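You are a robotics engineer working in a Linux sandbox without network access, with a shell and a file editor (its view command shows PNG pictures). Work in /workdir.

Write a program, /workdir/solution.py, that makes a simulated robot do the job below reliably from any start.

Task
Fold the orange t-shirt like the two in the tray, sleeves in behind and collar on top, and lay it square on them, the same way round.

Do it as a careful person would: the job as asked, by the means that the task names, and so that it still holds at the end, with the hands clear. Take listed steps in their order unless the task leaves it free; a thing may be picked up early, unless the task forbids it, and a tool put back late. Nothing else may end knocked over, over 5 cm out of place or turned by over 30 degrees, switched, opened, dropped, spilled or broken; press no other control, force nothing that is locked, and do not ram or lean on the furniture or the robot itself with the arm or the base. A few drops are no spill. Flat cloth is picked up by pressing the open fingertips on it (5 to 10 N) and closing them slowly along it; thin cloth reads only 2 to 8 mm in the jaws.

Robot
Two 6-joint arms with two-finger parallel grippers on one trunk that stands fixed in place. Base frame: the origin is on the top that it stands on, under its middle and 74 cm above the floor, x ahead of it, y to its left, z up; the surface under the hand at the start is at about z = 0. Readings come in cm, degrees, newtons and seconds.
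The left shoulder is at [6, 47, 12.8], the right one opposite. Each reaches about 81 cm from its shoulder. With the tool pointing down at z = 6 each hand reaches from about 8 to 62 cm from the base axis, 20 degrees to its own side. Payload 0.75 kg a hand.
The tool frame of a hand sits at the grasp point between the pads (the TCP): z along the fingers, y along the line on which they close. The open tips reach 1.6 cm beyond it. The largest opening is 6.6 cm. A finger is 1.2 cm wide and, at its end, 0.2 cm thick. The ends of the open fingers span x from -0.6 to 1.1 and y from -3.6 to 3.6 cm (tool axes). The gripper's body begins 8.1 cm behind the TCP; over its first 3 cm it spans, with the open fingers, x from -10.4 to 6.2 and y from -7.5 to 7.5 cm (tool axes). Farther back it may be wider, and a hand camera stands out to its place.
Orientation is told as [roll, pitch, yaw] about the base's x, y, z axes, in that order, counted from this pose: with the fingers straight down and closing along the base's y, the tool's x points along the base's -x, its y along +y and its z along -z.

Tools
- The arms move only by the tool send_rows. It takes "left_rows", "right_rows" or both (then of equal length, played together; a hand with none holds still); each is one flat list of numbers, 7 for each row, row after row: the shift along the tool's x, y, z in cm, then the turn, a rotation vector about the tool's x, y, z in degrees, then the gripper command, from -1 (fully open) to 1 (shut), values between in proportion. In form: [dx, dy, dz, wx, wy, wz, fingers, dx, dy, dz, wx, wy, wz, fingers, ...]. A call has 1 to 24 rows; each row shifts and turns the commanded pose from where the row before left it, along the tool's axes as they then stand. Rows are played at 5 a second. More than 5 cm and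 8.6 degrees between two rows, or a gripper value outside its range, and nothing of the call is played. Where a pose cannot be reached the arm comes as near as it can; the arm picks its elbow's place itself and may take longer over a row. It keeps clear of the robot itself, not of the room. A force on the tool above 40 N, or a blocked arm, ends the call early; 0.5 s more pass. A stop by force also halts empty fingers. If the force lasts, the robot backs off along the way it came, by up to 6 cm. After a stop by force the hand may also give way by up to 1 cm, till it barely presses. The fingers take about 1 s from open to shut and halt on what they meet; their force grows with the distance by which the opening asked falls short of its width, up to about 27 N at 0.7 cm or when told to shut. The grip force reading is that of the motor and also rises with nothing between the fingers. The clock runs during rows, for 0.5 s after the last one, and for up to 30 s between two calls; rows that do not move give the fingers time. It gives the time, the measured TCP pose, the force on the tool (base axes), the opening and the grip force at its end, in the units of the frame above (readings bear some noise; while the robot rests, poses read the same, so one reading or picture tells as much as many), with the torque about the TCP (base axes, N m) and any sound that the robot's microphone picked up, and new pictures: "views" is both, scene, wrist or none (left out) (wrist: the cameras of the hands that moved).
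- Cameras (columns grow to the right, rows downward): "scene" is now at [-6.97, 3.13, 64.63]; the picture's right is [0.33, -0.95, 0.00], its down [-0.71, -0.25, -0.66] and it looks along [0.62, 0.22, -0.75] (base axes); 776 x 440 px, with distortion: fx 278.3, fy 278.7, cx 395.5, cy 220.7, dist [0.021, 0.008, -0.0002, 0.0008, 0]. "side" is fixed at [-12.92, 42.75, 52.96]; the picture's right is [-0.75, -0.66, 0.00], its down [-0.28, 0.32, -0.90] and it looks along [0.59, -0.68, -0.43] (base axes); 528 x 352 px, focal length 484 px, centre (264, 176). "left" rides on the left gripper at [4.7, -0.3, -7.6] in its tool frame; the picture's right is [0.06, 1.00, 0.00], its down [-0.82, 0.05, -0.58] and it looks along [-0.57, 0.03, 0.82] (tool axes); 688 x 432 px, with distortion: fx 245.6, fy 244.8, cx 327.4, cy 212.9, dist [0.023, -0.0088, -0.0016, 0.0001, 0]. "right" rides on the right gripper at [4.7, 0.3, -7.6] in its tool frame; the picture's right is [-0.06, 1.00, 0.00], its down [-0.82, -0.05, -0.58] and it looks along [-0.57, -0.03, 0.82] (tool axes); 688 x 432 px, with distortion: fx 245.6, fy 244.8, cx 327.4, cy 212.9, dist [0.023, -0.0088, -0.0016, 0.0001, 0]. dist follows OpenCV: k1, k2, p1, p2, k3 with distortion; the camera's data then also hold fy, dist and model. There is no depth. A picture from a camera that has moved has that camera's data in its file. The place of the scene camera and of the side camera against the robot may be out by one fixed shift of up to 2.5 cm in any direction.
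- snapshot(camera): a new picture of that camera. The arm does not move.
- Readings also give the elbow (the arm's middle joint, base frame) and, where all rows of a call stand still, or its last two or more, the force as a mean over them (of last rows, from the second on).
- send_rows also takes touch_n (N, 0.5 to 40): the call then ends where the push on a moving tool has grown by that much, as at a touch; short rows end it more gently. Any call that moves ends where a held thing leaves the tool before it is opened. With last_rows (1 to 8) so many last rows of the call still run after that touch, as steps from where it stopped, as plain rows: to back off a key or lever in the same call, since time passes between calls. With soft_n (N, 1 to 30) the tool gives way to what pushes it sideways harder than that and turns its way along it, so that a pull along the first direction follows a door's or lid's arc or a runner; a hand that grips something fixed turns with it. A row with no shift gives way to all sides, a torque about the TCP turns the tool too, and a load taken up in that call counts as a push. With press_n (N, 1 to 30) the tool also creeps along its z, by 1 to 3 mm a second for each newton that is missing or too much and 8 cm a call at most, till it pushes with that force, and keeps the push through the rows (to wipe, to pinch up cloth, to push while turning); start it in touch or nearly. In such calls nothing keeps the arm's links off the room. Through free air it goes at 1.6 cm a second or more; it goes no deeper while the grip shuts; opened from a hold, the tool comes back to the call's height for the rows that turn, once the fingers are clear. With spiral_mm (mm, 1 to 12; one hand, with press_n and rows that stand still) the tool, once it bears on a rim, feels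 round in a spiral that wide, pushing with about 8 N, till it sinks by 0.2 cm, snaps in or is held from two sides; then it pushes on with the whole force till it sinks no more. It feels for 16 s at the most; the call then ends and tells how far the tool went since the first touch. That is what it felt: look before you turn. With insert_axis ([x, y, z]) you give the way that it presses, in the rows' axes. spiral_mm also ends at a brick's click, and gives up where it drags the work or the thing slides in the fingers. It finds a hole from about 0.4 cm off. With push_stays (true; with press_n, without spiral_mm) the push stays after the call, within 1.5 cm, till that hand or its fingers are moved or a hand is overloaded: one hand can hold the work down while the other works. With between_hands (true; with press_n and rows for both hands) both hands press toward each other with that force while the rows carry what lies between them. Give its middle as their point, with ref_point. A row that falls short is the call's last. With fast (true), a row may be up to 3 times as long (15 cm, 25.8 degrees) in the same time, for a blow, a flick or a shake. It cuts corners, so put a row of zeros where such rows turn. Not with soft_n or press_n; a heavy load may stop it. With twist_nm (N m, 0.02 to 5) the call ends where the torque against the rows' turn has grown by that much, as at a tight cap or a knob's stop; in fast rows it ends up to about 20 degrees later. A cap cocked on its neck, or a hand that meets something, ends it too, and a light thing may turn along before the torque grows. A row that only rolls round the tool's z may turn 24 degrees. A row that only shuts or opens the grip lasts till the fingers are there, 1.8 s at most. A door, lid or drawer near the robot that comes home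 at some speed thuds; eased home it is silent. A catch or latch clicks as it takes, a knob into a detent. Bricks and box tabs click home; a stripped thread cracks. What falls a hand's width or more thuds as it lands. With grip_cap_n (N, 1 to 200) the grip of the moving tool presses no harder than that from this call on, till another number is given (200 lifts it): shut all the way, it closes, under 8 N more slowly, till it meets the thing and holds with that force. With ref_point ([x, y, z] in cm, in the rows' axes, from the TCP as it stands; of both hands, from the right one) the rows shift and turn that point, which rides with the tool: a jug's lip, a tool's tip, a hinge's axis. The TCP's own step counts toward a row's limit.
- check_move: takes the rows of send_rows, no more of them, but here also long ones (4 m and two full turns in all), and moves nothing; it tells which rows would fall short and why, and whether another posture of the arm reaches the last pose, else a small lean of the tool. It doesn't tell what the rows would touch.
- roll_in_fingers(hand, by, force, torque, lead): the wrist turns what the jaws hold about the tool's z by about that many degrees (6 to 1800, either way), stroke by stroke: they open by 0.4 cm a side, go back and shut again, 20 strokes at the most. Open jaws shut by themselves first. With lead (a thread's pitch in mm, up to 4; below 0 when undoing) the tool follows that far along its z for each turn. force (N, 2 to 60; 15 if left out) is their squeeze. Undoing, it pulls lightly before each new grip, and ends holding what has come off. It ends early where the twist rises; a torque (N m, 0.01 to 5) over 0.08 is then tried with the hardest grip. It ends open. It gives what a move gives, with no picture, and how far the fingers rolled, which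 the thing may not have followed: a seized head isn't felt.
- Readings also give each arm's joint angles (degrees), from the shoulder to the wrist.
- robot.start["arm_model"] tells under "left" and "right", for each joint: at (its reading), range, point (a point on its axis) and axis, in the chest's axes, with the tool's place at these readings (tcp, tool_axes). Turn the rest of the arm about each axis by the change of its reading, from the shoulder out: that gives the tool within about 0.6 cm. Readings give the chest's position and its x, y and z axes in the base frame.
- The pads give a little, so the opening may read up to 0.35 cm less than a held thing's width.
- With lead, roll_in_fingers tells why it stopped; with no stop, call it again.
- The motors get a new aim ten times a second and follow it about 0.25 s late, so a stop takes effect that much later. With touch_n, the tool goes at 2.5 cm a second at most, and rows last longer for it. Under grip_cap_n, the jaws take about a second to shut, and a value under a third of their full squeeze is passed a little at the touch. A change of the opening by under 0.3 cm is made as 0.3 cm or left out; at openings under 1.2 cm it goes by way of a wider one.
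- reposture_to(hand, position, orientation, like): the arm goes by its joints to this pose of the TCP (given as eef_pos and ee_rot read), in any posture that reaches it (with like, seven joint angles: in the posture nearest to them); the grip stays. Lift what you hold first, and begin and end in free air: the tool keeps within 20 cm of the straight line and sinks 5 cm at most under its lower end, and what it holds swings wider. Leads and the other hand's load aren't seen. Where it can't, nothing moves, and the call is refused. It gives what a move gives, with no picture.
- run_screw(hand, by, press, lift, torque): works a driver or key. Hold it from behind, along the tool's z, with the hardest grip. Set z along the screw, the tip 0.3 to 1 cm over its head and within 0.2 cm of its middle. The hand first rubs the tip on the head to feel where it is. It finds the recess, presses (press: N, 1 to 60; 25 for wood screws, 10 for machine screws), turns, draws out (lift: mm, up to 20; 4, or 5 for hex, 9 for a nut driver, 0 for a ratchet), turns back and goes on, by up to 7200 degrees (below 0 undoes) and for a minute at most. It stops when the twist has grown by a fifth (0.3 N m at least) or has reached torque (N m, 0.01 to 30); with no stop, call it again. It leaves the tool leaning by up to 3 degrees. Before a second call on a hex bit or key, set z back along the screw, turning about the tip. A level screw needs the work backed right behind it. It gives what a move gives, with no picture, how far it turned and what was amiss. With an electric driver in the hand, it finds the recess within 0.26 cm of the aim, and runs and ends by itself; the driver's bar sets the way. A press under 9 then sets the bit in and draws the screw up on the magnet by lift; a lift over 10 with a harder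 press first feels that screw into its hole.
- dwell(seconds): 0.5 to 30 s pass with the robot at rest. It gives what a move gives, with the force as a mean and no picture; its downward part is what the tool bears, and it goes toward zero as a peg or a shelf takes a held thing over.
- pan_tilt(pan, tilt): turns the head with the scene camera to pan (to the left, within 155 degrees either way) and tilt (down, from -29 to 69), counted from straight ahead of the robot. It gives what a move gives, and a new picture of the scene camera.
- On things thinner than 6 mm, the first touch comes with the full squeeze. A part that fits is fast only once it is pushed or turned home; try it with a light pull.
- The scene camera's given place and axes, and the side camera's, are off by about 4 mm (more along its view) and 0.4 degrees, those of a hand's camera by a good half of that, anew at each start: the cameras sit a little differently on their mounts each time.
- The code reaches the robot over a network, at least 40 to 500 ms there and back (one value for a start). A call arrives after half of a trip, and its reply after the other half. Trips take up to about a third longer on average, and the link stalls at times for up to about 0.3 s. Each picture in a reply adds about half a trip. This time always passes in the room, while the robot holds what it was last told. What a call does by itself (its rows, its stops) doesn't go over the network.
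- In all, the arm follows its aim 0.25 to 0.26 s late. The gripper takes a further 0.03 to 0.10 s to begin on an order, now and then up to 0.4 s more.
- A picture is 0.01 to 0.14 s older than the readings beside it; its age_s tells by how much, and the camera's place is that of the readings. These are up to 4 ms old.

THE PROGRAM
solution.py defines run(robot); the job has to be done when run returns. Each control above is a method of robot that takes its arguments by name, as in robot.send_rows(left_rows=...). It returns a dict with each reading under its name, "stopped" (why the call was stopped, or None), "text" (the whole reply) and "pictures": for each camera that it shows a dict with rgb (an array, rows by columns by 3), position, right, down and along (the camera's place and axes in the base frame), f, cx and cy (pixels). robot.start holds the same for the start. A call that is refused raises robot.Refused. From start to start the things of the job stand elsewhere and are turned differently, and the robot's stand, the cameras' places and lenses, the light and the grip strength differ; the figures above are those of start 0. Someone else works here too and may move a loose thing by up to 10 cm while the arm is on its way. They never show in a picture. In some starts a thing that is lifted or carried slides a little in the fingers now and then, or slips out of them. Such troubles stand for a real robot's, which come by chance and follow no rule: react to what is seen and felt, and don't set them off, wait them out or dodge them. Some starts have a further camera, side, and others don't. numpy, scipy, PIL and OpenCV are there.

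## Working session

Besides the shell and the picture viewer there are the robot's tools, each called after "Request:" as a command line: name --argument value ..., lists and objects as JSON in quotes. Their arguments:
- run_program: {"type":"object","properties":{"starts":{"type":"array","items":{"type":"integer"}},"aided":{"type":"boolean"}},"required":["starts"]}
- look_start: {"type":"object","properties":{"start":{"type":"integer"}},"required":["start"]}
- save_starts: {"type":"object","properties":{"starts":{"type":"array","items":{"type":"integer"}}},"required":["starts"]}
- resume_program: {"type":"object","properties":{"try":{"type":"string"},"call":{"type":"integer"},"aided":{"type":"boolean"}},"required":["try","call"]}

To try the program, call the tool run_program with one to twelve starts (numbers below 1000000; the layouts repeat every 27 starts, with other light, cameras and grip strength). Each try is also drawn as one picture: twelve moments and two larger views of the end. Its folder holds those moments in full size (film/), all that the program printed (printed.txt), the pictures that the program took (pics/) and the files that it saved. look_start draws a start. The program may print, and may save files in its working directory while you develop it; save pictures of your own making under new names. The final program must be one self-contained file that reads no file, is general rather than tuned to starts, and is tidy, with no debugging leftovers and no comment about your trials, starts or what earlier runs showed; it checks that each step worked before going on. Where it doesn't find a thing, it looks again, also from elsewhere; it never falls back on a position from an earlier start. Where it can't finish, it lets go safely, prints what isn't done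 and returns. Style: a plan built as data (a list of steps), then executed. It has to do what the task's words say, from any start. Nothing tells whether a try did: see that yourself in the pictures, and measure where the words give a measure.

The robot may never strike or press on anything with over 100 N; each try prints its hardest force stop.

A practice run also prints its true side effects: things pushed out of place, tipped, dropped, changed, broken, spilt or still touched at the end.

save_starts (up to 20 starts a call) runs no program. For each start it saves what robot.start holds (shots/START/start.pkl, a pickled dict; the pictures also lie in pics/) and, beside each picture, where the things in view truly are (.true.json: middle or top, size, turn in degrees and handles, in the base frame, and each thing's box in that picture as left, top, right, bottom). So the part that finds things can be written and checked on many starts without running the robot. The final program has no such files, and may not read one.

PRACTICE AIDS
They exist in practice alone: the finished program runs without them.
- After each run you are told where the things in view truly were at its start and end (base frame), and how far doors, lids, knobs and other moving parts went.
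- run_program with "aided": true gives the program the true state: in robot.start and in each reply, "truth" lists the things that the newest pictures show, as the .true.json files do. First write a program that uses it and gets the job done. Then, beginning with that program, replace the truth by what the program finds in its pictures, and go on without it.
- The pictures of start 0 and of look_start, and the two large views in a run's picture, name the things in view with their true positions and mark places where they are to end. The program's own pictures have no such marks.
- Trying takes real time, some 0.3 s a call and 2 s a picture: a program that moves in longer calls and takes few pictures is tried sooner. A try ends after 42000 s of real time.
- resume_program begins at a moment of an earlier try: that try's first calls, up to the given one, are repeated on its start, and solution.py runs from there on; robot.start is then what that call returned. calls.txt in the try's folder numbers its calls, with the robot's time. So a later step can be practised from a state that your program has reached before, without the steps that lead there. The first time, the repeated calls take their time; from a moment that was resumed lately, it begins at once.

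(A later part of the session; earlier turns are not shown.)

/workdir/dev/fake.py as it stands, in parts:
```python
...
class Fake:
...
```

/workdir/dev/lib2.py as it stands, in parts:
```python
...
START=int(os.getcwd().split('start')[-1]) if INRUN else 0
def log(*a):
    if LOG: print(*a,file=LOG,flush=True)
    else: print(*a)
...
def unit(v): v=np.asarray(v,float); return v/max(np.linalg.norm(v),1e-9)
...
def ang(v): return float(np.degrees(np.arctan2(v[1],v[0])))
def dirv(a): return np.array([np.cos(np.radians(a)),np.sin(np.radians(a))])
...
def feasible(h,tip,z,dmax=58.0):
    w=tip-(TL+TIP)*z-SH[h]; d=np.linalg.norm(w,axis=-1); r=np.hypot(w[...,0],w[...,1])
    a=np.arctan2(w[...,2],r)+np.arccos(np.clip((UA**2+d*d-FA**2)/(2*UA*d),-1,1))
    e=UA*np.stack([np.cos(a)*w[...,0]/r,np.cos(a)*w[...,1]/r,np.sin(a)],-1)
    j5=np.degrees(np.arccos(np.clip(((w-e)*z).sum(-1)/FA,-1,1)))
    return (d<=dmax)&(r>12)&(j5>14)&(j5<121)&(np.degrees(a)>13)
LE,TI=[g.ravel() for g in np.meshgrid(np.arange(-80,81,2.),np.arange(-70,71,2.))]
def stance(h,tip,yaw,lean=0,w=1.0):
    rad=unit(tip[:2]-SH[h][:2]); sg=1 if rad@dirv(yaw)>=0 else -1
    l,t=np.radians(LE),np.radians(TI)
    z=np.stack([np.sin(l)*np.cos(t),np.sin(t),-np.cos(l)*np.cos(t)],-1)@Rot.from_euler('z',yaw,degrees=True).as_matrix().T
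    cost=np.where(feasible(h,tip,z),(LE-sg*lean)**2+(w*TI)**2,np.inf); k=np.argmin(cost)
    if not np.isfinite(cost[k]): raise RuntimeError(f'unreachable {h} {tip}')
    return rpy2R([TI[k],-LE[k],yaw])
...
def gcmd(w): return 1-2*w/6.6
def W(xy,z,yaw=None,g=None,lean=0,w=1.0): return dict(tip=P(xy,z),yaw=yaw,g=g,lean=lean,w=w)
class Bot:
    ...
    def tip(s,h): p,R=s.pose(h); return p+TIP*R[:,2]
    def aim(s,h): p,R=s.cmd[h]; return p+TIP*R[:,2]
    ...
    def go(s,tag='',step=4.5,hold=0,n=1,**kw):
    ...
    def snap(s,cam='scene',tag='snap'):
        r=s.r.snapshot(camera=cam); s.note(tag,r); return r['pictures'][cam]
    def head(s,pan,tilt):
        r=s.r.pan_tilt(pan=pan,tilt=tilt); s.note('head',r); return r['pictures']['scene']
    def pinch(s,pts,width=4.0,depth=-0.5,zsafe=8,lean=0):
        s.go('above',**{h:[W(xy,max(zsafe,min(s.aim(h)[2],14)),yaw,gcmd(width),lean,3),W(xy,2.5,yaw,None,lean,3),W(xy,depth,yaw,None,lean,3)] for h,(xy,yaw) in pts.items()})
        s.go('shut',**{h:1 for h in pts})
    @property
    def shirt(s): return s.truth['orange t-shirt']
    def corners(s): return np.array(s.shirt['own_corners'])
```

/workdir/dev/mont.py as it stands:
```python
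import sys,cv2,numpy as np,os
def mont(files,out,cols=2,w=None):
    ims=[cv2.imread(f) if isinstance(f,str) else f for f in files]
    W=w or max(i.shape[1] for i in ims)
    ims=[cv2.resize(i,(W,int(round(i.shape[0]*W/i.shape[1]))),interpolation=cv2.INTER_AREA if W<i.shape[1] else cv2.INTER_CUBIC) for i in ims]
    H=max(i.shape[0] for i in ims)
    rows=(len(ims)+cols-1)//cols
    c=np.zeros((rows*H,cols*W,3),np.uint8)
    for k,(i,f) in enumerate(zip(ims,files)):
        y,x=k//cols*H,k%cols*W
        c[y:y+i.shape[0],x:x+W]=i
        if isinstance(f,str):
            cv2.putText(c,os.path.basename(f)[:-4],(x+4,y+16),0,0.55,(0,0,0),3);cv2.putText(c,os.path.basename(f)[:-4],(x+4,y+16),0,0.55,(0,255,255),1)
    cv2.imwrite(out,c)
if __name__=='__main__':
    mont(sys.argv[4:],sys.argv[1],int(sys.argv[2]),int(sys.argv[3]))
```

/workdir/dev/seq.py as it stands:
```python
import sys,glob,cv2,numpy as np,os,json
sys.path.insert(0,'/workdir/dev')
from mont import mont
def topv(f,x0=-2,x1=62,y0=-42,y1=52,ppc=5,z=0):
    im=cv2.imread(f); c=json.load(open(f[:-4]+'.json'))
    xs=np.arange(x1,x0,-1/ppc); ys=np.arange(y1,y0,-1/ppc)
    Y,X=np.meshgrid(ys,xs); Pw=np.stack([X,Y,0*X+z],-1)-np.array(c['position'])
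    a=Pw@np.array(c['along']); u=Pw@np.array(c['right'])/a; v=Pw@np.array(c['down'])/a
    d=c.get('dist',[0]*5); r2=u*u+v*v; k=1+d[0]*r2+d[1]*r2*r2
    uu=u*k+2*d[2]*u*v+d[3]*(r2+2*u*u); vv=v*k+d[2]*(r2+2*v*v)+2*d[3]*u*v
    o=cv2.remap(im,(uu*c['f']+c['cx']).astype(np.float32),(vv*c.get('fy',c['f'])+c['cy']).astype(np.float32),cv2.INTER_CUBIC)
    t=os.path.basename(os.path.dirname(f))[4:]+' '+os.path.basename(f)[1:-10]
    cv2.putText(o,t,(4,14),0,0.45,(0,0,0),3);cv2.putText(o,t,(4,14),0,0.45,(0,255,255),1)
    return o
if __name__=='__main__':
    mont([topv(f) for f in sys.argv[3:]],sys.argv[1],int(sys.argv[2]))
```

View /workdir/tmp/m.png

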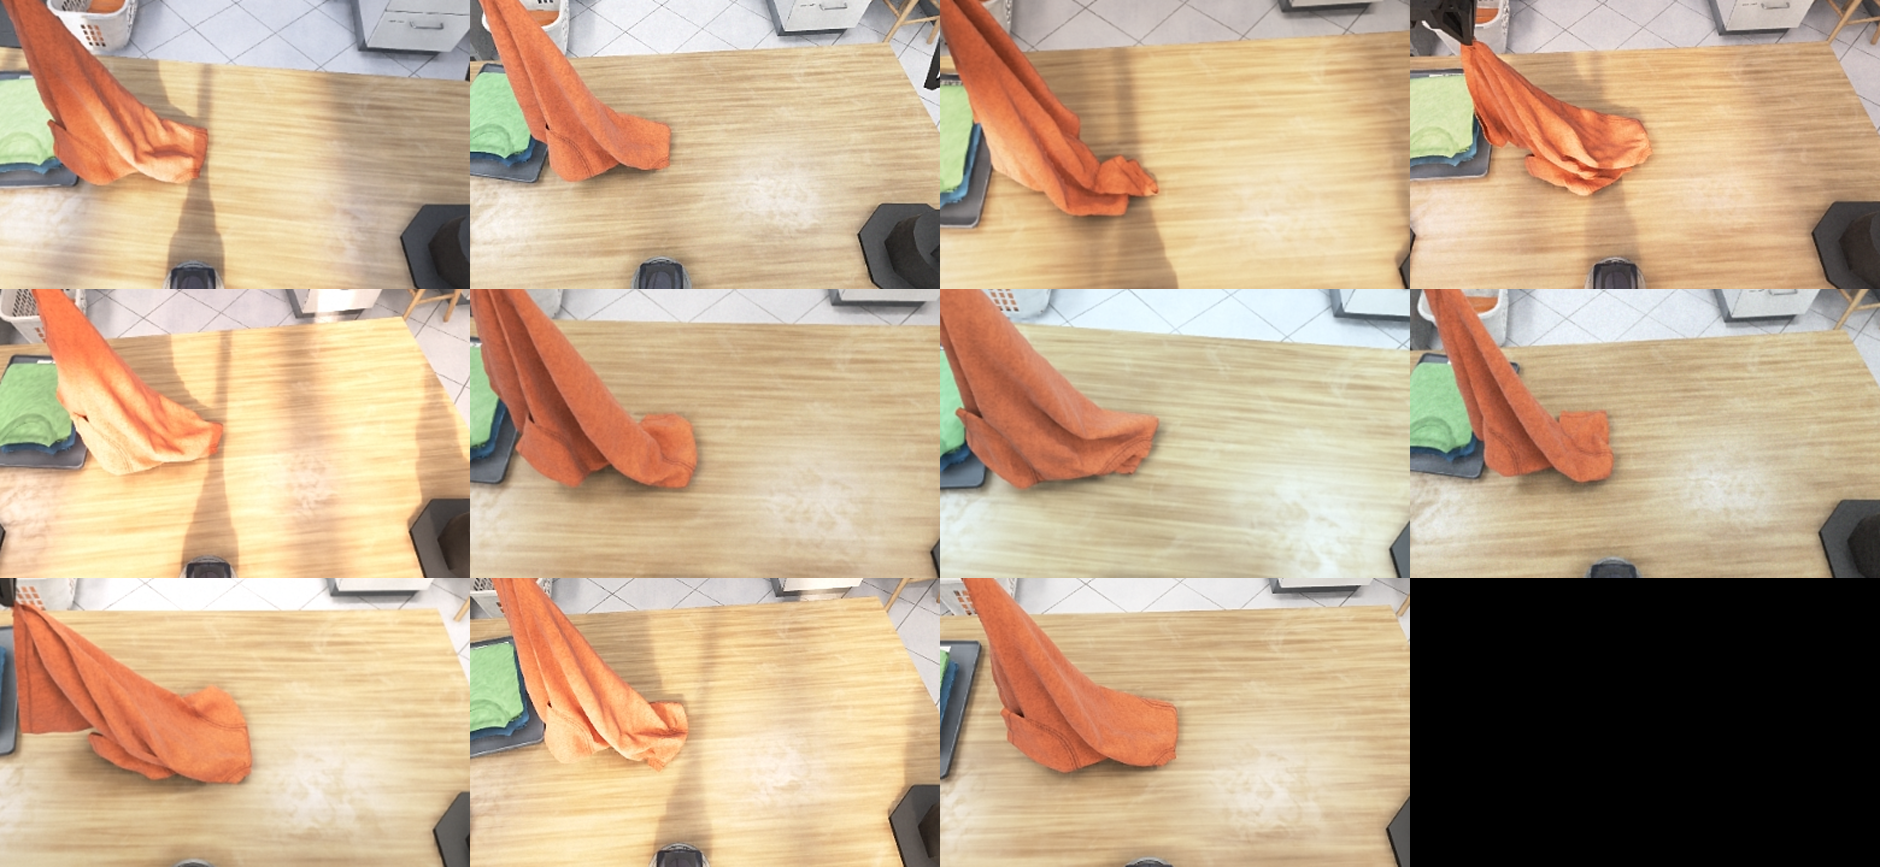

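```bash
cd /workdir; python - <<'E'
s=open('dev/lib2.py').read()
s=s.replace("""    cost=np.where(feasible(h,tip,z),(LE-sg*lean)**2+(w*TI)**2,np.inf); k=np.argmin(cost)""",
"""    l0,t0=(sg*lean,0) if np.isscalar(lean) else (-np.asarray(lean)@dirv(yaw),-np.asarray(lean)@dirv(yaw+90))
    cost=np.where(feasible(h,tip,z),(LE-l0)**2+(w*(TI-t0))**2,np.inf); k=np.argmin(cost)""")
s=s.replace("np.arange(-80,81,2.),np.arange(-70,71,2.)","np.arange(-100,101,2.),np.arange(-80,81,2.)")
s=s.replace("""    def pinch(s,pts,width=4.0,depth=-0.5,zsafe=8,lean=0):
        s.go('above',**{h:[W(xy,max(zsafe,min(s.aim(h)[2],14)),yaw,gcmd(width),lean,3),W(xy,2.5,yaw,None,lean,3),W(xy,depth,yaw,None,lean,3)] for h,(xy,yaw) in pts.items()})""",
"""    def pinch(s,pts,width=4.0,depth=-0.5,zsafe=8,lean=0):
        L=lean if isinstance(lean,dict) else {h:lean for h in pts}
        s.go('above',**{h:[W(xy,max(zsafe,min(s.aim(h)[2],14)),yaw,gcmd(width),L[h],3),W(xy,2.5,yaw,None,L[h],3),W(xy,depth,yaw,None,L[h],3)] for h,(xy,yaw) in pts.items()})""")
open('dev/lib2.py','w').write(s)
E
cat > dev/e6.py <<'E'
PARK={'left':(20,33),'right':(20,-38)}
def park(b,hands=HANDS,tag='park',views='scene',up=10):
    b.go(tag,views=views,**{h:[W(b.aim(h),max(up,b.aim(h)[2])),W(PARK[h],28,-45 if h=='left' else 45)] for h in hands})
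def wrap(a): return (a+180)%360-180
def held(b,hands=HANDS): return all(b.last[h+'_gripper_width']>0.05 for h in hands)
def diagonal(b):
    m=np.array(b.shirt['centre']); X=26
    b.go('above',right=[W(m,15,30,gcmd(4.5)),W(m,4.2,30)],left=W([22,30],30,-45))
    b.go('shut',right=1)
    b.go('hang',right=[W(m,20),W([X,6],46,60)])
    low=min(b.corners()[:,2].min(),b.shirt['neck'][2]); L=min(44,46-low)
    b.go('trail',right=[W([X,8],L+1),W([X,-22],L-12)],step=3.5)
    c=b.corners(); k=np.argmax(c[:2,1]-c[:2,2]); tip=c[k]; log('tip',tip,k)
    b.pinch({'left':(tip[:2]+[0,-0.5],-90)},lean=24)
    b.go('open',right=-0.5)
    b.go('hang',left=[W(tip,20),W([X,-4],53)],right=W([22,-34],30,60))
    L=49
    b.go('trail',left=[W([X,-8],L+1),W([X,20],L-11)],step=3.5,views='scene')
    c=b.corners(); n=np.array(b.shirt['neck']); j=2+np.argmax(-c[2:,1]-c[2:,2]); tip=c[j] if c[j,1]<n[1]+1 else n; log('tip',tip,j)
    b.pinch({'right':(tip[:2]+[0,1.0],90)},lean=24)
    d=L-2
    b.go('lift',right=[W(tip,15),W([44,-6-d/2],33,60)],left=[W([X,20],L-10),W([44,-6+d/2],33,-60)])
    b.go('lay',right=W([14,-6-d/2],1.5),left=W([14,-6+d/2],1.5),step=3.5)
    b.go('open',left=0,right=0)
    park(b,tag='diag')
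    return k
def pair(b,pl,pr,width=4.0,lean=0):
    """pinch two points, closing across the line between them; returns the yaws for a pair along y"""
    e=unit(pl-pr); n=np.array([-e[1],e[0]]); turn=wrap(90-ang(e))
    y={'left':-90-turn,'right':90-turn}
    b.pinch({'left':(pl,y['left']),'right':(pr,y['right'])},width=width,lean={'left':lean*e,'right':-lean*e})
    return turn
def carry(b,tag,keys,span,**kw):
    """keys: (mid, heading of right->left, z, lean vector, outward lean)"""
    out={h:[] for h in HANDS}
    for m,a,z,ln,ol in keys:
        e=dirv(a)
        for h,sg in (('left',1),('right',-1)):
            out[h].append(W(np.asarray(m)+sg*e*span/2,z,a-90-sg*90,lean=np.asarray(ln)+sg*ol*e))
    b.go(tag,**out,**kw)
O=np.zeros(2)
def swing(m0,a0,z0,m1,a1,z1,ol=0):
    return [(m0+(np.asarray(m1)-m0)*t,a0+wrap(a1-a0)*t,z0+(z1-z0)*t,O,ol) for t in (0,1/3,2/3,1)]
def spread(b,c0,c1,span,H,tag,first):
    pl,pr=(c0,c1) if c0[1]>c1[1] else (c1,c0)
    pair(b,pl,pr)
    m=(pl+pr)/2; a=ang(pl-pr); a=90+wrap(a-90)
    carry(b,'lift',[(m,a,15,O,0)],min(span,np.linalg.norm(pl-pr)+1)) if False else None
    front_far=(pl is c0)==(first==0)
    if front_far or tag!='flat':
        carry(b,'hang',swing(m,a,15,[40,-6],90,H)+[([55 if H>45 else 48,-6],90,H-1,O,0)],span,views='scene')
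        carry(b,'lay',[([11,-6],90,3,O,0),([8,-6],90,1.0,np.array([-10,0]),0)],span,step=3.5)
    else:
        carry(b,'hang',swing(m,a,15,[25,-6],90,H)+[([12,-6],90,H-1,O,0)],span,views='scene')
        carry(b,'lay',[([13,-6],90,43,O,0),([50,-6],90,4,O,0),([53,-6],90,1.0,O,0)],span,step=3.5)
    b.go('open',left=gcmd(3),right=gcmd(3))
    park(b,tag=tag)
def frame(b):
    c=b.corners()[:,:2]; n=np.array(b.shirt['neck'][:2]); v=unit(c[:2].mean(0)-n)
    return n-2*v,dirv(ang(v)+90),v
def run(robot):
    b=Bot(robot); V=VARIANTS[START]; log(V)
    b.head(0,60)
    k=diagonal(b)
    c=b.corners()[:,:2]; sl=c[3-k]
    if sl[0]>c[1-k][0]+1 and np.linalg.norm(sl-c[k])<36:
        e=unit(sl-c[k]); spread(b,c[k]+1.5*e,sl-1.8*e,31,42,'mid',k); c=b.corners()[:,:2]
    e=unit(c[1]-c[0]); n=np.array([-e[1],e[0]]); n*=np.sign(n@(np.array(b.shirt['centre'][:2])-c[0]))
    if np.linalg.norm(c[1]-c[0])<20: return
    spread(b,c[0]+1.5*e+1.0*n,c[1]-1.5*e+1.0*n,28,51,'flat',0)
    if b.shirt['lies_open']<0.65: return
    # side folds
    o,u,v=frame(b); c=b.corners()[:,:2]; hem=c[:2].mean(0); u=u*np.sign(u[1])
    sg=V['side']
    S=o+sg*V['uf']*u+(2.3+V['inset'])*v; Hm=hem+sg*V['uf']*u-V['inset']*v
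    near,far=(S,Hm) if S[0]<Hm[0] else (Hm,S)
    pair(b,near,far,width=V['width'])
    span=np.linalg.norm(S-Hm)+0.3; m=(S+Hm)/2; a=ang(near-far)%360
    d=np.array([-1.,0])*sg; M=np.array([30.,-6]); B=M+9.5*d; h=V['h']
    carry(b,'hang',swing(m,a,12,B-17*d,90,h+18),span,views='scene')
    b.snap('left','hang')
    carry(b,'layB',[(B+V['over']*d,90,h,O,0)],span,step=3.0,views='scene')
    tl=-d*V['tilt']
    carry(b,'layA',[(B-9*d,90,h-7,tl/2,0),(B-18.5*d,90,1.8,tl,0)],span,step=3.0,views='scene')
    b.go('open',left=gcmd(2.2),right=gcmd(2.2))
    carry(b,'out',[(B-21*d,90,3,tl,0),(B-22*d,90,10,tl/2,0)],span)
    park(b,tag='strip')
    # half fold
    n=np.array(b.shirt['neck'][:2]); sy=np.sign(n[1]+6); y=n[1]-sy*20.5
    x=n[0]; log('mid',x,y)
    near,far=np.array([x-7.3,y]),np.array([x+7.3,y])
    pl,pr=(near,far) if sy<0 else (far,near)
    pair(b,pl,pr,width=V['width']+0.5,lean=24)
    a=180 if sy<0 else 0; span=15
    carry(b,'hang',swing((pl+pr)/2,a,10,[x,y],a,24,24)[::3]+swing(np.array([x,y]),a,24,[20,-2],90,24,24)[1:],span,views='scene')
    b.snap('left','hang')
    tl=np.array([V['tilt'],0])
    carry(b,'lay',[([21,-2],90,21,O,24),([41,-2],90,2.5,tl,24)],span,step=3.0)
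    b.go('open',left=gcmd(2.5),right=gcmd(2.5))
    carry(b,'out',[([44,-2],90,4,tl,24),([44,-2],90,11,O,24)],span)
    park(b,tag='packet')
    g=b.truth['folded green t-shirt']; c=np.array(g['centre'][:2]); a=dirv(g['yaw']-90); turn=wrap(ang(a))
    n=np.array(b.shirt['neck'][:2]); X=np.array([1.,0]); Y=np.array([0,1.]); al=np.array([-a[1],a[0]])
    if V['carry']=='fold':
        p=n+18.5*X; b.pinch({'left':(p,-90)},width=5)
        b.go('lift',left=[W(p-10*X,12),W(p-12*X,29)],views='scene')
        b.go('carry',left=[W(c-11*a,29,-90+turn)],hold=2,views='scene')
        b.go('lay',left=[W(c-10*a,25),W(c+10*a,6.5,lean=25*a)],step=2.5); e=a
    elif V['carry']=='collar':
        p=n+1.0*X; b.pinch({'left':(p,-90)},width=5)
        b.go('lift',left=[W(p+10*X,12),W(p+12*X,27)],views='scene')
        b.go('carry',left=[W(c+11*a,27,-90+turn)],hold=2,views='scene')
        b.go('lay',left=[W(c+10*a,23),W(c-8*a,6.5,lean=-25*a)],step=2.5); e=-a
    else:
        p=n+9.5*X+8*Y; b.pinch({'left':(p,0)},width=5)
        b.go('lift',left=[W(p-9*Y,11),W(p-10*Y,26)],views='scene')
        b.go('carry',left=[W(c-9*al,26,turn)],hold=2,views='scene')
        b.go('lay',left=[W(c-8*al,22),W(c+8.5*al,6.5,lean=25*al)],step=2.5); e=al
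    b.go('open',left=gcmd(3.0))
    b.go('up',left=[W(b.aim('left')[:2]+2*e,12),W(c+[0,-5],24,0,lean=0)],views='wrist')
    b.go('end',left=W([22,10],30,-45),views='scene')
VARIANTS={}
for i,s in enumerate([1,6,12,16,19,27,28,33,34,36,24,25]):
    VARIANTS[s]=dict(side=(1,-1)[i%2],uf=9.0,inset=(1.8,1.2,2.4)[i%3],width=(4,3)[i//2%2],h=(16,17.5)[i//3%2],over=0,tilt=(40,0,25)[i//4%3],carry=('fold','collar','side','fold')[i%4])
E
cat dev/lib2.py dev/e6.py > solution.py
cat > tmp/dry.py <<'E'
import sys; sys.path.insert(0,'/workdir/dev'); sys.path.insert(0,'/workdir')
import numpy as np, fake, solution as S
S.log=lambda *a:None
import cv2; cv2.imwrite=lambda *a:None
for st in (1,6,12,16):
  for mode in (0,1):
    S.START=st
    def script(s): pass
    f=fake.Fake(st,script); sh=[t for t in f.truth if 'orange' in t['name']][0]
    note=S.Bot.note
    def nt(b,tag,r):
        if tag=='diag': sh.update(own_corners=[[16,18,0],[38,2,0],[14,-30,0],[30,-10,0]][::1] if mode==0 else [[38,2,0],[16,18,0],[30,-10,0],[14,-30,0]],centre=[22,-5,0],neck=[20,-25,0])
        if tag=='flat':
            if mode==0: sh.update(own_corners=[[8,9.5,0],[8,-21.5,0],[45,-30,0],[45,18,0]],neck=[49,-6,0],lies_open=.9)
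            else: sh.update(own_corners=[[53,9.5,0],[53,-21.5,0],[15,-30,0],[15,18,0]],neck=[12,-6,0],lies_open=.9)
        if tag=='strip': sh.update(neck=[30,-25 if mode==0 else 13,0])
        if tag=='packet': sh.update(neck=[22,-2,0])
        note(b,tag,r)
    S.Bot.note=nt
    try: S.run(f); print(st,mode,'ok',round(f.t),f.n)
    except RuntimeError as e:
        import traceback; print(st,mode,e,[x.lineno for x in traceback.extract_tb(e.__traceback__)])
    S.Bot.note=note
E
cd tmp; python dry.py
```

```text
1 0 ok 118 47
1 1 ok 119 47
6 0 ok 117 47
6 1 ok 118 47
12 0 ok 116 47
12 1 ok 117 47
16 0 ok 118 47
16 1 ok 119 47
```

Request:
run_program --starts '[1,6,12,16,19,27,28,33,34,36,24,25]' --aided true

```text
start 1: the program crashed; ended at 108 s after 39 calls; force stops 0; side effects: none; picture: runs/011_start1/film.png
truly, at the start (base frame, cm): orange t-shirt middle [26.5, -2.3, 3.4], its own corners (two of the hem, then the upper outer ends) [[27.7, 2.6, 0.1], [28.3, -4.1, 0.1], [30.4, -10.9, 0.1], [21.9, 4.2, 0.1]], the middle of its top edge [28.0, -5.2, 6.2], 18% lying open; folded green t-shirt middle [33.9, 35.4, 3.5], turned 93.0 degrees; folded blue t-shirt middle [32.7, 34.4, 1.4], turned 90.0 degrees; ironing tray middle [34.6, 35.0, 0.7], turned 92.0 degrees
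truly, at the end (base frame, cm): orange t-shirt middle [30.4, -13.8, 2.2], its own corners (two of the hem, then the upper outer ends) [[36.0, -14.6, 3.7], [21.4, -3.2, 1.6], [41.3, -20.7, 0.1], [31.6, -15.3, 4.2]], the middle of its top edge [32.9, -22.9, 0.6], 29% lying open; folded green t-shirt middle [33.9, 35.4, 3.5], turned 93.0 degrees; folded blue t-shirt middle [32.7, 34.4, 1.4], turned 90.0 degrees; ironing tray middle [34.6, 35.0, 0.7], turned 92.0 degrees
Traceback (most recent call last):
  File "solution.py", line 224, in run
    p=n+18.5*X; b.pinch({'left':(p,-90)},width=5)
                ~~~~~~~^^^^^^^^^^^^^^^^^^^^^^^^^^
  File "solution.py", line 115, in pinch
    s.go('above',**{h:[W(xy,max(zsafe,min(s.aim(h)[2],14)),yaw,gcmd(width),L[h],3),W(xy,2.5,yaw,None,L[h],3),W(xy,depth,yaw,None,L[h],3)] for h,(xy,yaw) in pts.items()})
    ~~~~^^^^^^^^^^^^^^^^^^^^^^^^^^^^^^^^^^^^^^^^^^^^^^^^^^^^^^^^^^^^^^^^^^^^^^^^^^^^^^^^^^^^^^^^^^^^^^^^^^^^^^^^^^^^^^^^^^^^^^^^^^^^^^^^^^^^^^^^^^^^^^^^^^^^^^^^^^^^^^^^^
  File "solution.py", line 74, in go
    Q=t['R'] if 'R' in t else stance(h,q,y,t['lean'],t['w'])
                              ~~~~~~^^^^^^^^^^^^^^^^^^^^^^^^
  File "solution.py", line 30, in stance
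    if not np.isfinite(cost[k]): raise RuntimeError(f'unreachable {h} {tip}')
                                 ^^^^^^^^^^^^^^^^^^^^^^^^^^^^^^^^^^^^^^^^^^^^
RuntimeError: unreachable left [ 51.4 -22.9  14. ]

start 6: the program ran to its end; ended at 64 s after 22 calls; force stops 0; side effects: none; picture: runs/011_start6/film.png
truly, at the start (base frame, cm): orange t-shirt middle [27.5, 0.1, 3.4], its own corners (two of the hem, then the upper outer ends) [[29.6, 4.7, 0.1], [29.1, -1.9, 0.1], [29.9, -9.0, 0.1], [24.2, 7.3, 0.1]], the middle of its top edge [28.6, -3.0, 6.2], 18% lying open; folded green t-shirt middle [36.2, 35.8, 3.5], turned 83.0 degrees; folded blue t-shirt middle [35.2, 36.0, 1.4], turned 81.0 degrees; ironing tray middle [36.8, 35.3, 0.7], turned 82.0 degrees
truly, at the end (base frame, cm): orange t-shirt middle [23.4, -7.7, 0.8], its own corners (two of the hem, then the upper outer ends) [[7.8, 9.9, 2.0], [19.8, 8.4, 1.0], [47.7, -6.1, 0.1], [8.6, -21.9, 1.7]], the middle of its top edge [30.5, -23.1, 0.2], 72% lying open; folded green t-shirt middle [36.2, 35.8, 3.5], turned 83.0 degrees; folded blue t-shirt middle [35.2, 36.0, 1.4], turned 81.0 degrees; ironing tray middle [36.8, 35.3, 0.7], turned 82.0 degrees

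start 12: the program ran to its end; ended at 67 s after 22 calls; force stops 0; side effects: none; picture: runs/011_start12/film.png
truly, at the start (base frame, cm): orange t-shirt middle [37.8, -5.2, 3.4], its own corners (two of the hem, then the upper outer ends) [[41.3, -1.5, 0.1], [38.7, -7.7, 0.1], [37.2, -14.6, 0.1], [36.9, 2.7, 0.1]], the middle of its top edge [37.9, -8.5, 6.2], 18% lying open; folded green t-shirt middle [30.9, 37.5, 3.5], turned 89.0 degrees; folded blue t-shirt middle [29.9, 37.6, 1.4], turned 87.0 degrees; ironing tray middle [31.6, 37.0, 0.7], turned 88.0 degrees
truly, at the end (base frame, cm): orange t-shirt middle [21.2, -4.6, 1.1], its own corners (two of the hem, then the upper outer ends) [[9.0, 10.7, 1.3], [5.3, 0.0, 1.0], [39.5, 4.5, 0.3], [7.9, -21.6, 1.0]], the middle of its top edge [32.7, -17.7, 0.4], 59% lying open; folded green t-shirt middle [30.9, 37.5, 3.5], turned 89.0 degrees; folded blue t-shirt middle [29.9, 37.6, 1.4], turned 87.0 degrees; ironing tray middle [31.6, 37.0, 0.7], turned 88.0 degrees

start 16: the program ran to its end; ended at 45 s after 16 calls; force stops 0; side effects: none; picture: runs/011_start16/film.png
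truly, at the start (base frame, cm): orange t-shirt middle [29.7, 3.9, 3.4], its own corners (two of the hem, then the upper outer ends) [[32.6, 8.0, 0.1], [30.9, 1.6, 0.1], [30.4, -5.5, 0.1], [27.7, 11.6, 0.1]], the middle of its top edge [30.2, 0.6, 6.2], 18% lying open; folded green t-shirt middle [35.4, 38.5, 3.5], turned 95.0 degrees; folded blue t-shirt middle [34.5, 38.0, 1.4], turned 92.0 degrees; ironing tray middle [36.2, 38.1, 0.7], turned 93.0 degrees
truly, at the end (base frame, cm): orange t-shirt middle [18.0, -17.3, 1.1], its own corners (two of the hem, then the upper outer ends) [[18.6, 0.5, 0.3], [29.3, -10.2, 2.6], [15.8, -31.6, 0.5], [29.6, -6.9, 0.1]], the middle of its top edge [23.8, -30.6, 0.6], 41% lying open; folded green t-shirt middle [35.4, 38.5, 3.5], turned 95.0 degrees; folded blue t-shirt middle [34.5, 38.0, 1.4], turned 92.0 degrees; ironing tray middle [36.2, 38.1, 0.7], turned 93.0 degrees

start 19: the program ran to its end; ended at 132 s after 47 calls; force stops 0; side effects: none; picture: runs/011_start19/film.png
truly, at the start (base frame, cm): orange t-shirt middle [32.4, -3.8, 3.4], its own corners (two of the hem, then the upper outer ends) [[33.3, 1.2, 0.1], [34.5, -5.4, 0.1], [37.0, -12.0, 0.1], [27.3, 2.3, 0.1]], the middle of its top edge [34.2, -6.6, 6.2], 18% lying open; folded green t-shirt middle [37.4, 36.4, 3.5], turned 89.0 degrees; folded blue t-shirt middle [36.3, 36.7, 1.4], turned 86.0 degrees; ironing tray middle [38.0, 35.9, 0.7], turned 88.0 degrees
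truly, at the end (base frame, cm): orange t-shirt middle [37.4, 37.7, 6.4], its own corners (two of the hem, then the upper outer ends) [[26.1, 35.7, 4.6], [32.0, 42.5, 6.1], [31.8, 39.3, 8.1], [26.9, 28.5, 4.1]], the middle of its top edge [29.9, 40.0, 9.7], 28% lying open; folded green t-shirt middle [37.4, 36.4, 3.5], turned 89.0 degrees; folded blue t-shirt middle [36.3, 36.7, 1.4], turned 86.0 degrees; ironing tray middle [38.0, 35.9, 0.7], turned 88.0 degrees

start 27: the program ran to its end; ended at 66 s after 22 calls; force stops 0; side effects: none; picture: runs/011_start27/film.png
truly, at the start (base frame, cm): orange t-shirt middle [31.6, -2.0, 3.4], its own corners (two of the hem, then the upper outer ends) [[34.9, 1.8, 0.1], [32.6, -4.4, 0.1], [31.4, -11.4, 0.1], [30.4, 5.8, 0.1]], the middle of its top edge [31.8, -5.3, 6.2], 18% lying open; folded green t-shirt middle [35.6, 38.9, 3.5], turned 86.0 degrees; folded blue t-shirt middle [34.6, 38.9, 1.4], turned 84.0 degrees; ironing tray middle [36.3, 38.4, 0.7], turned 85.0 degrees
truly, at the end (base frame, cm): orange t-shirt middle [24.5, -7.2, 0.6], its own corners (two of the hem, then the upper outer ends) [[6.1, 10.5, 2.4], [25.7, 13.3, 0.2], [45.6, -7.0, 0.1], [9.4, -23.2, 1.6]], the middle of its top edge [31.3, -24.1, 0.2], 78% lying open; folded green t-shirt middle [35.6, 38.9, 3.5], turned 86.0 degrees; folded blue t-shirt middle [34.6, 38.9, 1.4], turned 84.0 degrees; ironing tray middle [36.3, 38.4, 0.7], turned 85.0 degrees

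start 28: the program ran to its end; ended at 47 s after 16 calls; force stops 0; side effects: none; picture: runs/011_start28/film.png
truly, at the start (base frame, cm): orange t-shirt middle [26.5, -2.3, 3.4], its own corners (two of the hem, then the upper outer ends) [[27.7, 2.6, 0.1], [28.3, -4.1, 0.1], [30.4, -10.9, 0.1], [21.9, 4.2, 0.1]], the middle of its top edge [28.0, -5.2, 6.2], 18% lying open; folded green t-shirt middle [33.9, 35.4, 3.5], turned 93.0 degrees; folded blue t-shirt middle [32.7, 34.4, 1.4], turned 90.0 degrees; ironing tray middle [34.6, 35.0, 0.7], turned 92.0 degrees
truly, at the end (base frame, cm): orange t-shirt middle [18.4, -14.1, 1.2], its own corners (two of the hem, then the upper outer ends) [[17.4, 4.8, 0.4], [25.2, 2.6, 1.3], [28.1, -24.3, 0.1], [26.0, -14.4, 0.1]], the middle of its top edge [12.4, -31.3, 0.2], 46% lying open; folded green t-shirt middle [33.9, 35.4, 3.5], turned 93.0 degrees; folded blue t-shirt middle [32.7, 34.4, 1.4], turned 90.0 degrees; ironing tray middle [34.6, 35.0, 0.7], turned 92.0 degrees

start 33: the program ran to its end; ended at 45 s after 16 calls; force stops 0; side effects: none; picture: runs/011_start33/film.png
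truly, at the start (base frame, cm): orange t-shirt middle [27.5, 0.1, 3.4], its own corners (two of the hem, then the upper outer ends) [[29.6, 4.7, 0.1], [29.1, -1.9, 0.1], [29.9, -9.0, 0.1], [24.2, 7.3, 0.1]], the middle of its top edge [28.6, -3.0, 6.2], 18% lying open; folded green t-shirt middle [36.2, 35.8, 3.5], turned 83.0 degrees; folded blue t-shirt middle [35.2, 36.0, 1.4], turned 81.0 degrees; ironing tray middle [36.8, 35.3, 0.7], turned 82.0 degrees
truly, at the end (base frame, cm): orange t-shirt middle [18.6, -16.2, 1.0], its own corners (two of the hem, then the upper outer ends) [[18.4, 5.1, 0.4], [34.2, -5.1, 0.8], [23.2, -34.4, 0.1], [29.4, -12.2, 0.1]], the middle of its top edge [14.7, -31.3, 0.2], 46% lying open; folded green t-shirt middle [36.2, 35.8, 3.5], turned 83.0 degrees; folded blue t-shirt middle [35.2, 36.0, 1.4], turned 81.0 degrees; ironing tray middle [36.8, 35.3, 0.7], turned 82.0 degrees

start 34: the program ran to its end; ended at 84 s after 28 calls; force stops 0; side effects: none; picture: runs/011_start34/film.png
truly, at the start (base frame, cm): orange t-shirt middle [31.3, 2.3, 3.4], its own corners (two of the hem, then the upper outer ends) [[33.1, 7.0, 0.1], [33.0, 0.4, 0.1], [34.3, -6.6, 0.1], [27.5, 9.3, 0.1]], the middle of its top edge [32.6, -0.8, 6.2], 18% lying open; folded green t-shirt middle [36.1, 44.7, 3.5], turned 100.0 degrees; folded blue t-shirt middle [35.0, 43.5, 1.4], turned 97.0 degrees; ironing tray middle [36.8, 44.4, 0.7], turned 98.0 degrees
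truly, at the end (base frame, cm): orange t-shirt middle [27.3, 8.1, 1.7], its own corners (two of the hem, then the upper outer ends) [[28.1, 12.1, 0.8], [50.9, 9.6, 1.2], [21.8, 13.8, 1.7], [9.7, -0.2, 0.6]], the middle of its top edge [20.7, 11.8, 0.1], 37% lying open; folded green t-shirt middle [36.1, 44.7, 3.5], turned 100.0 degrees; folded blue t-shirt middle [35.0, 43.5, 1.4], turned 97.0 degrees; ironing tray middle [36.8, 44.4, 0.7], turned 98.0 degrees

start 36: the program ran to its end; ended at 49 s after 16 calls; force stops 0; side effects: none; picture: runs/011_start36/film.png
truly, at the start (base frame, cm): orange t-shirt middle [39.3, -2.4, 3.4], its own corners (two of the hem, then the upper outer ends) [[41.2, 2.3, 0.1], [41.0, -4.3, 0.1], [42.1, -11.4, 0.1], [35.7, 4.7, 0.1]], the middle of its top edge [40.5, -5.4, 6.2], 18% lying open; folded green t-shirt middle [34.8, 41.9, 3.5], turned 78.0 degrees; folded blue t-shirt middle [33.8, 41.8, 1.4], turned 75.0 degrees; ironing tray middle [35.3, 41.3, 0.7], turned 77.0 degrees
truly, at the end (base frame, cm): orange t-shirt middle [28.1, -28.8, 1.6], its own corners (two of the hem, then the upper outer ends) [[26.9, -29.2, 0.2], [36.5, -30.4, 0.2], [47.0, -26.0, 0.8], [15.5, -28.8, 0.1]], the middle of its top edge [31.3, -31.6, 1.2], 32% lying open; folded green t-shirt middle [34.8, 41.9, 3.5], turned 78.0 degrees; folded blue t-shirt middle [33.8, 41.8, 1.4], turned 75.0 degrees; ironing tray middle [35.3, 41.3, 0.7], turned 77.0 degrees

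start 24: the program ran to its end; ended at 65 s after 22 calls; force stops 0; side effects: none; picture: runs/011_start24/film.png
truly, at the start (base frame, cm): orange t-shirt middle [35.6, 0.0, 3.4], its own corners (two of the hem, then the upper outer ends) [[36.2, 5.0, 0.1], [37.7, -1.5, 0.1], [40.6, -8.0, 0.1], [30.3, 5.8, 0.1]], the middle of its top edge [37.6, -2.7, 6.2], 18% lying open; folded green t-shirt middle [36.5, 41.3, 3.5], turned 106.0 degrees; folded blue t-shirt middle [35.5, 40.0, 1.4], turned 103.0 degrees; ironing tray middle [37.2, 41.0, 0.7], turned 104.0 degrees
truly, at the end (base frame, cm): orange t-shirt middle [33.5, 6.5, 1.8], its own corners (two of the hem, then the upper outer ends) [[8.8, 9.1, 1.9], [28.1, 12.4, 0.2], [51.5, 5.1, 1.4], [36.0, 10.5, 0.1]], the middle of its top edge [41.3, 5.9, 0.4], 38% lying open; folded green t-shirt middle [36.5, 41.3, 3.5], turned 106.0 degrees; folded blue t-shirt middle [35.5, 40.0, 1.4], turned 103.0 degrees; ironing tray middle [37.2, 41.0, 0.7], turned 104.0 degrees

start 25: the program ran to its end; ended at 57 s after 22 calls; force stops 0; side effects: none; picture: runs/011_start25/film.png
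truly, at the start (base frame, cm): orange t-shirt middle [33.0, 1.2, 3.4], its own corners (two of the hem, then the upper outer ends) [[36.1, 5.2, 0.1], [34.0, -1.1, 0.1], [33.1, -8.2, 0.1], [31.4, 9.0, 0.1]], the middle of its top edge [33.2, -2.1, 6.2], 18% lying open; folded green t-shirt middle [33.1, 45.3, 3.5], turned 91.0 degrees; folded blue t-shirt middle [32.1, 45.0, 1.4], turned 88.0 degrees; ironing tray middle [33.8, 44.8, 0.7], turned 90.0 degrees
truly, at the end (base frame, cm): orange t-shirt middle [24.8, -5.7, 0.8], its own corners (two of the hem, then the upper outer ends) [[6.2, 9.2, 2.4], [21.4, 6.1, 0.2], [46.3, -3.2, 0.1], [8.2, -22.7, 1.5]], the middle of its top edge [33.4, -21.1, 0.2], 70% lying open; folded green t-shirt middle [33.1, 45.3, 3.5], turned 91.0 degrees; folded blue t-shirt middle [32.1, 45.0, 1.4], turned 88.0 degrees; ironing tray middle [33.8, 44.8, 0.7], turned 90.0 degrees
```

```bash
cd /workdir; python dev/seq.py tmp/m.png 4 runs/011_start{1,6,12,16,19,27,28,33,34,36,24,25}/v016_diag_scene.png runs/011_start{1,6,12,19,27,34,24,25}/v022*_scene.png
```

```text
(no output)
```

View /workdir/tmp/m.png

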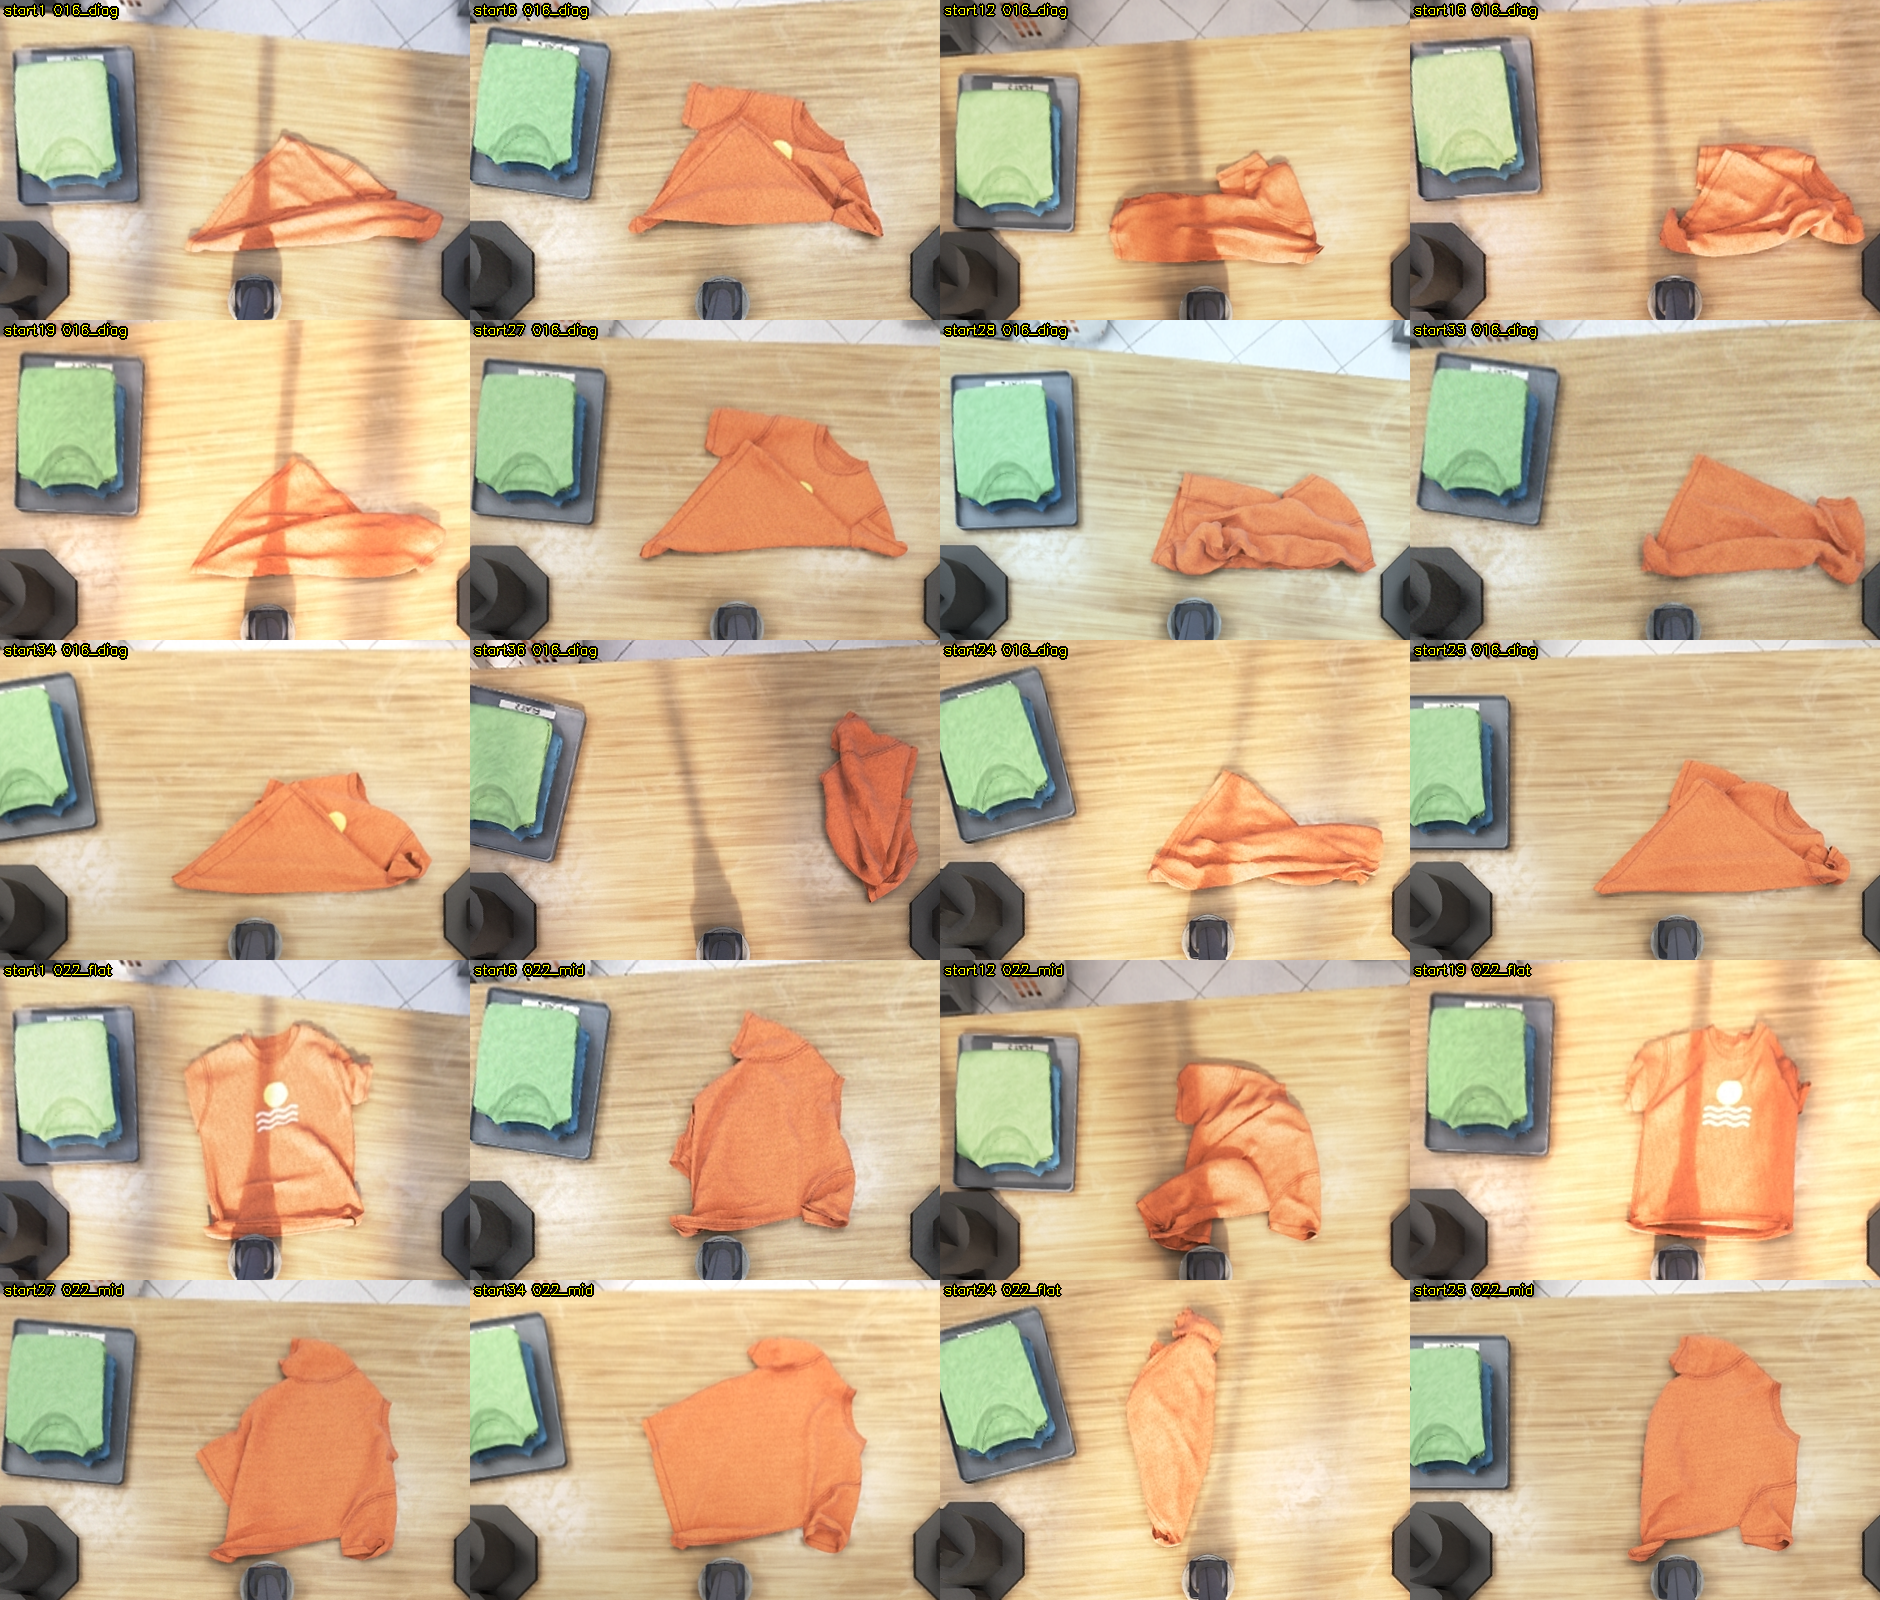

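```bash
cd /workdir; ls runs/011_start19/*.png | tr '\n' ' '; python - <<'E'
import sys,glob; sys.path.insert(0,'dev')
import cv2,numpy as np
from mont import mont
fs=sorted(glob.glob('runs/011_start19/v0[2-4]*.png')); fs=[f for f in fs if 'flat' not in f]
print(fs)
mont(fs,'tmp/m.png',3,620)
E
```

```text
runs/011_start19/film.png runs/011_start19/v001_head_scene.png runs/011_start19/v010_trail_scene.png runs/011_start19/v016_diag_scene.png runs/011_start19/v019_hang_scene.png runs/011_start19/v022_flat_scene.png runs/011_start19/v025_hang_scene.png runs/011_start19/v026_hang_left.png runs/011_start19/v027_layB_scene.png runs/011_start19/v028_layA_scene.png runs/011_start19/v031_strip_scene.png runs/011_start19/v034_hang_scene.png runs/011_start19/v035_hang_left.png runs/011_start19/v039_packet_scene.png runs/011_start19/v042_lift_scene.png runs/011_start19/v043_carry_scene.png runs/011_start19/v046_up_left.png runs/011_start19/v047_end_scene.png ['runs/011_start19/v025_hang_scene.png', 'runs/011_start19/v026_hang_left.png', 'runs/011_start19/v027_layB_scene.png', 'runs/011_start19/v028_layA_scene.png', 'runs/011_start19/v031_strip_scene.png', 'runs/011_start19/v034_hang_scene.png', 'runs/011_start19/v035_hang_left.png', 'runs/011_start19/v039_packet_scene.png', 'runs/011_start19/v042_lift_scene.png', 'runs/011_start19/v043_carry_scene.png', 'runs/011_start19/v046_up_left.png', 'runs/011_start19/v047_end_scene.png']
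```

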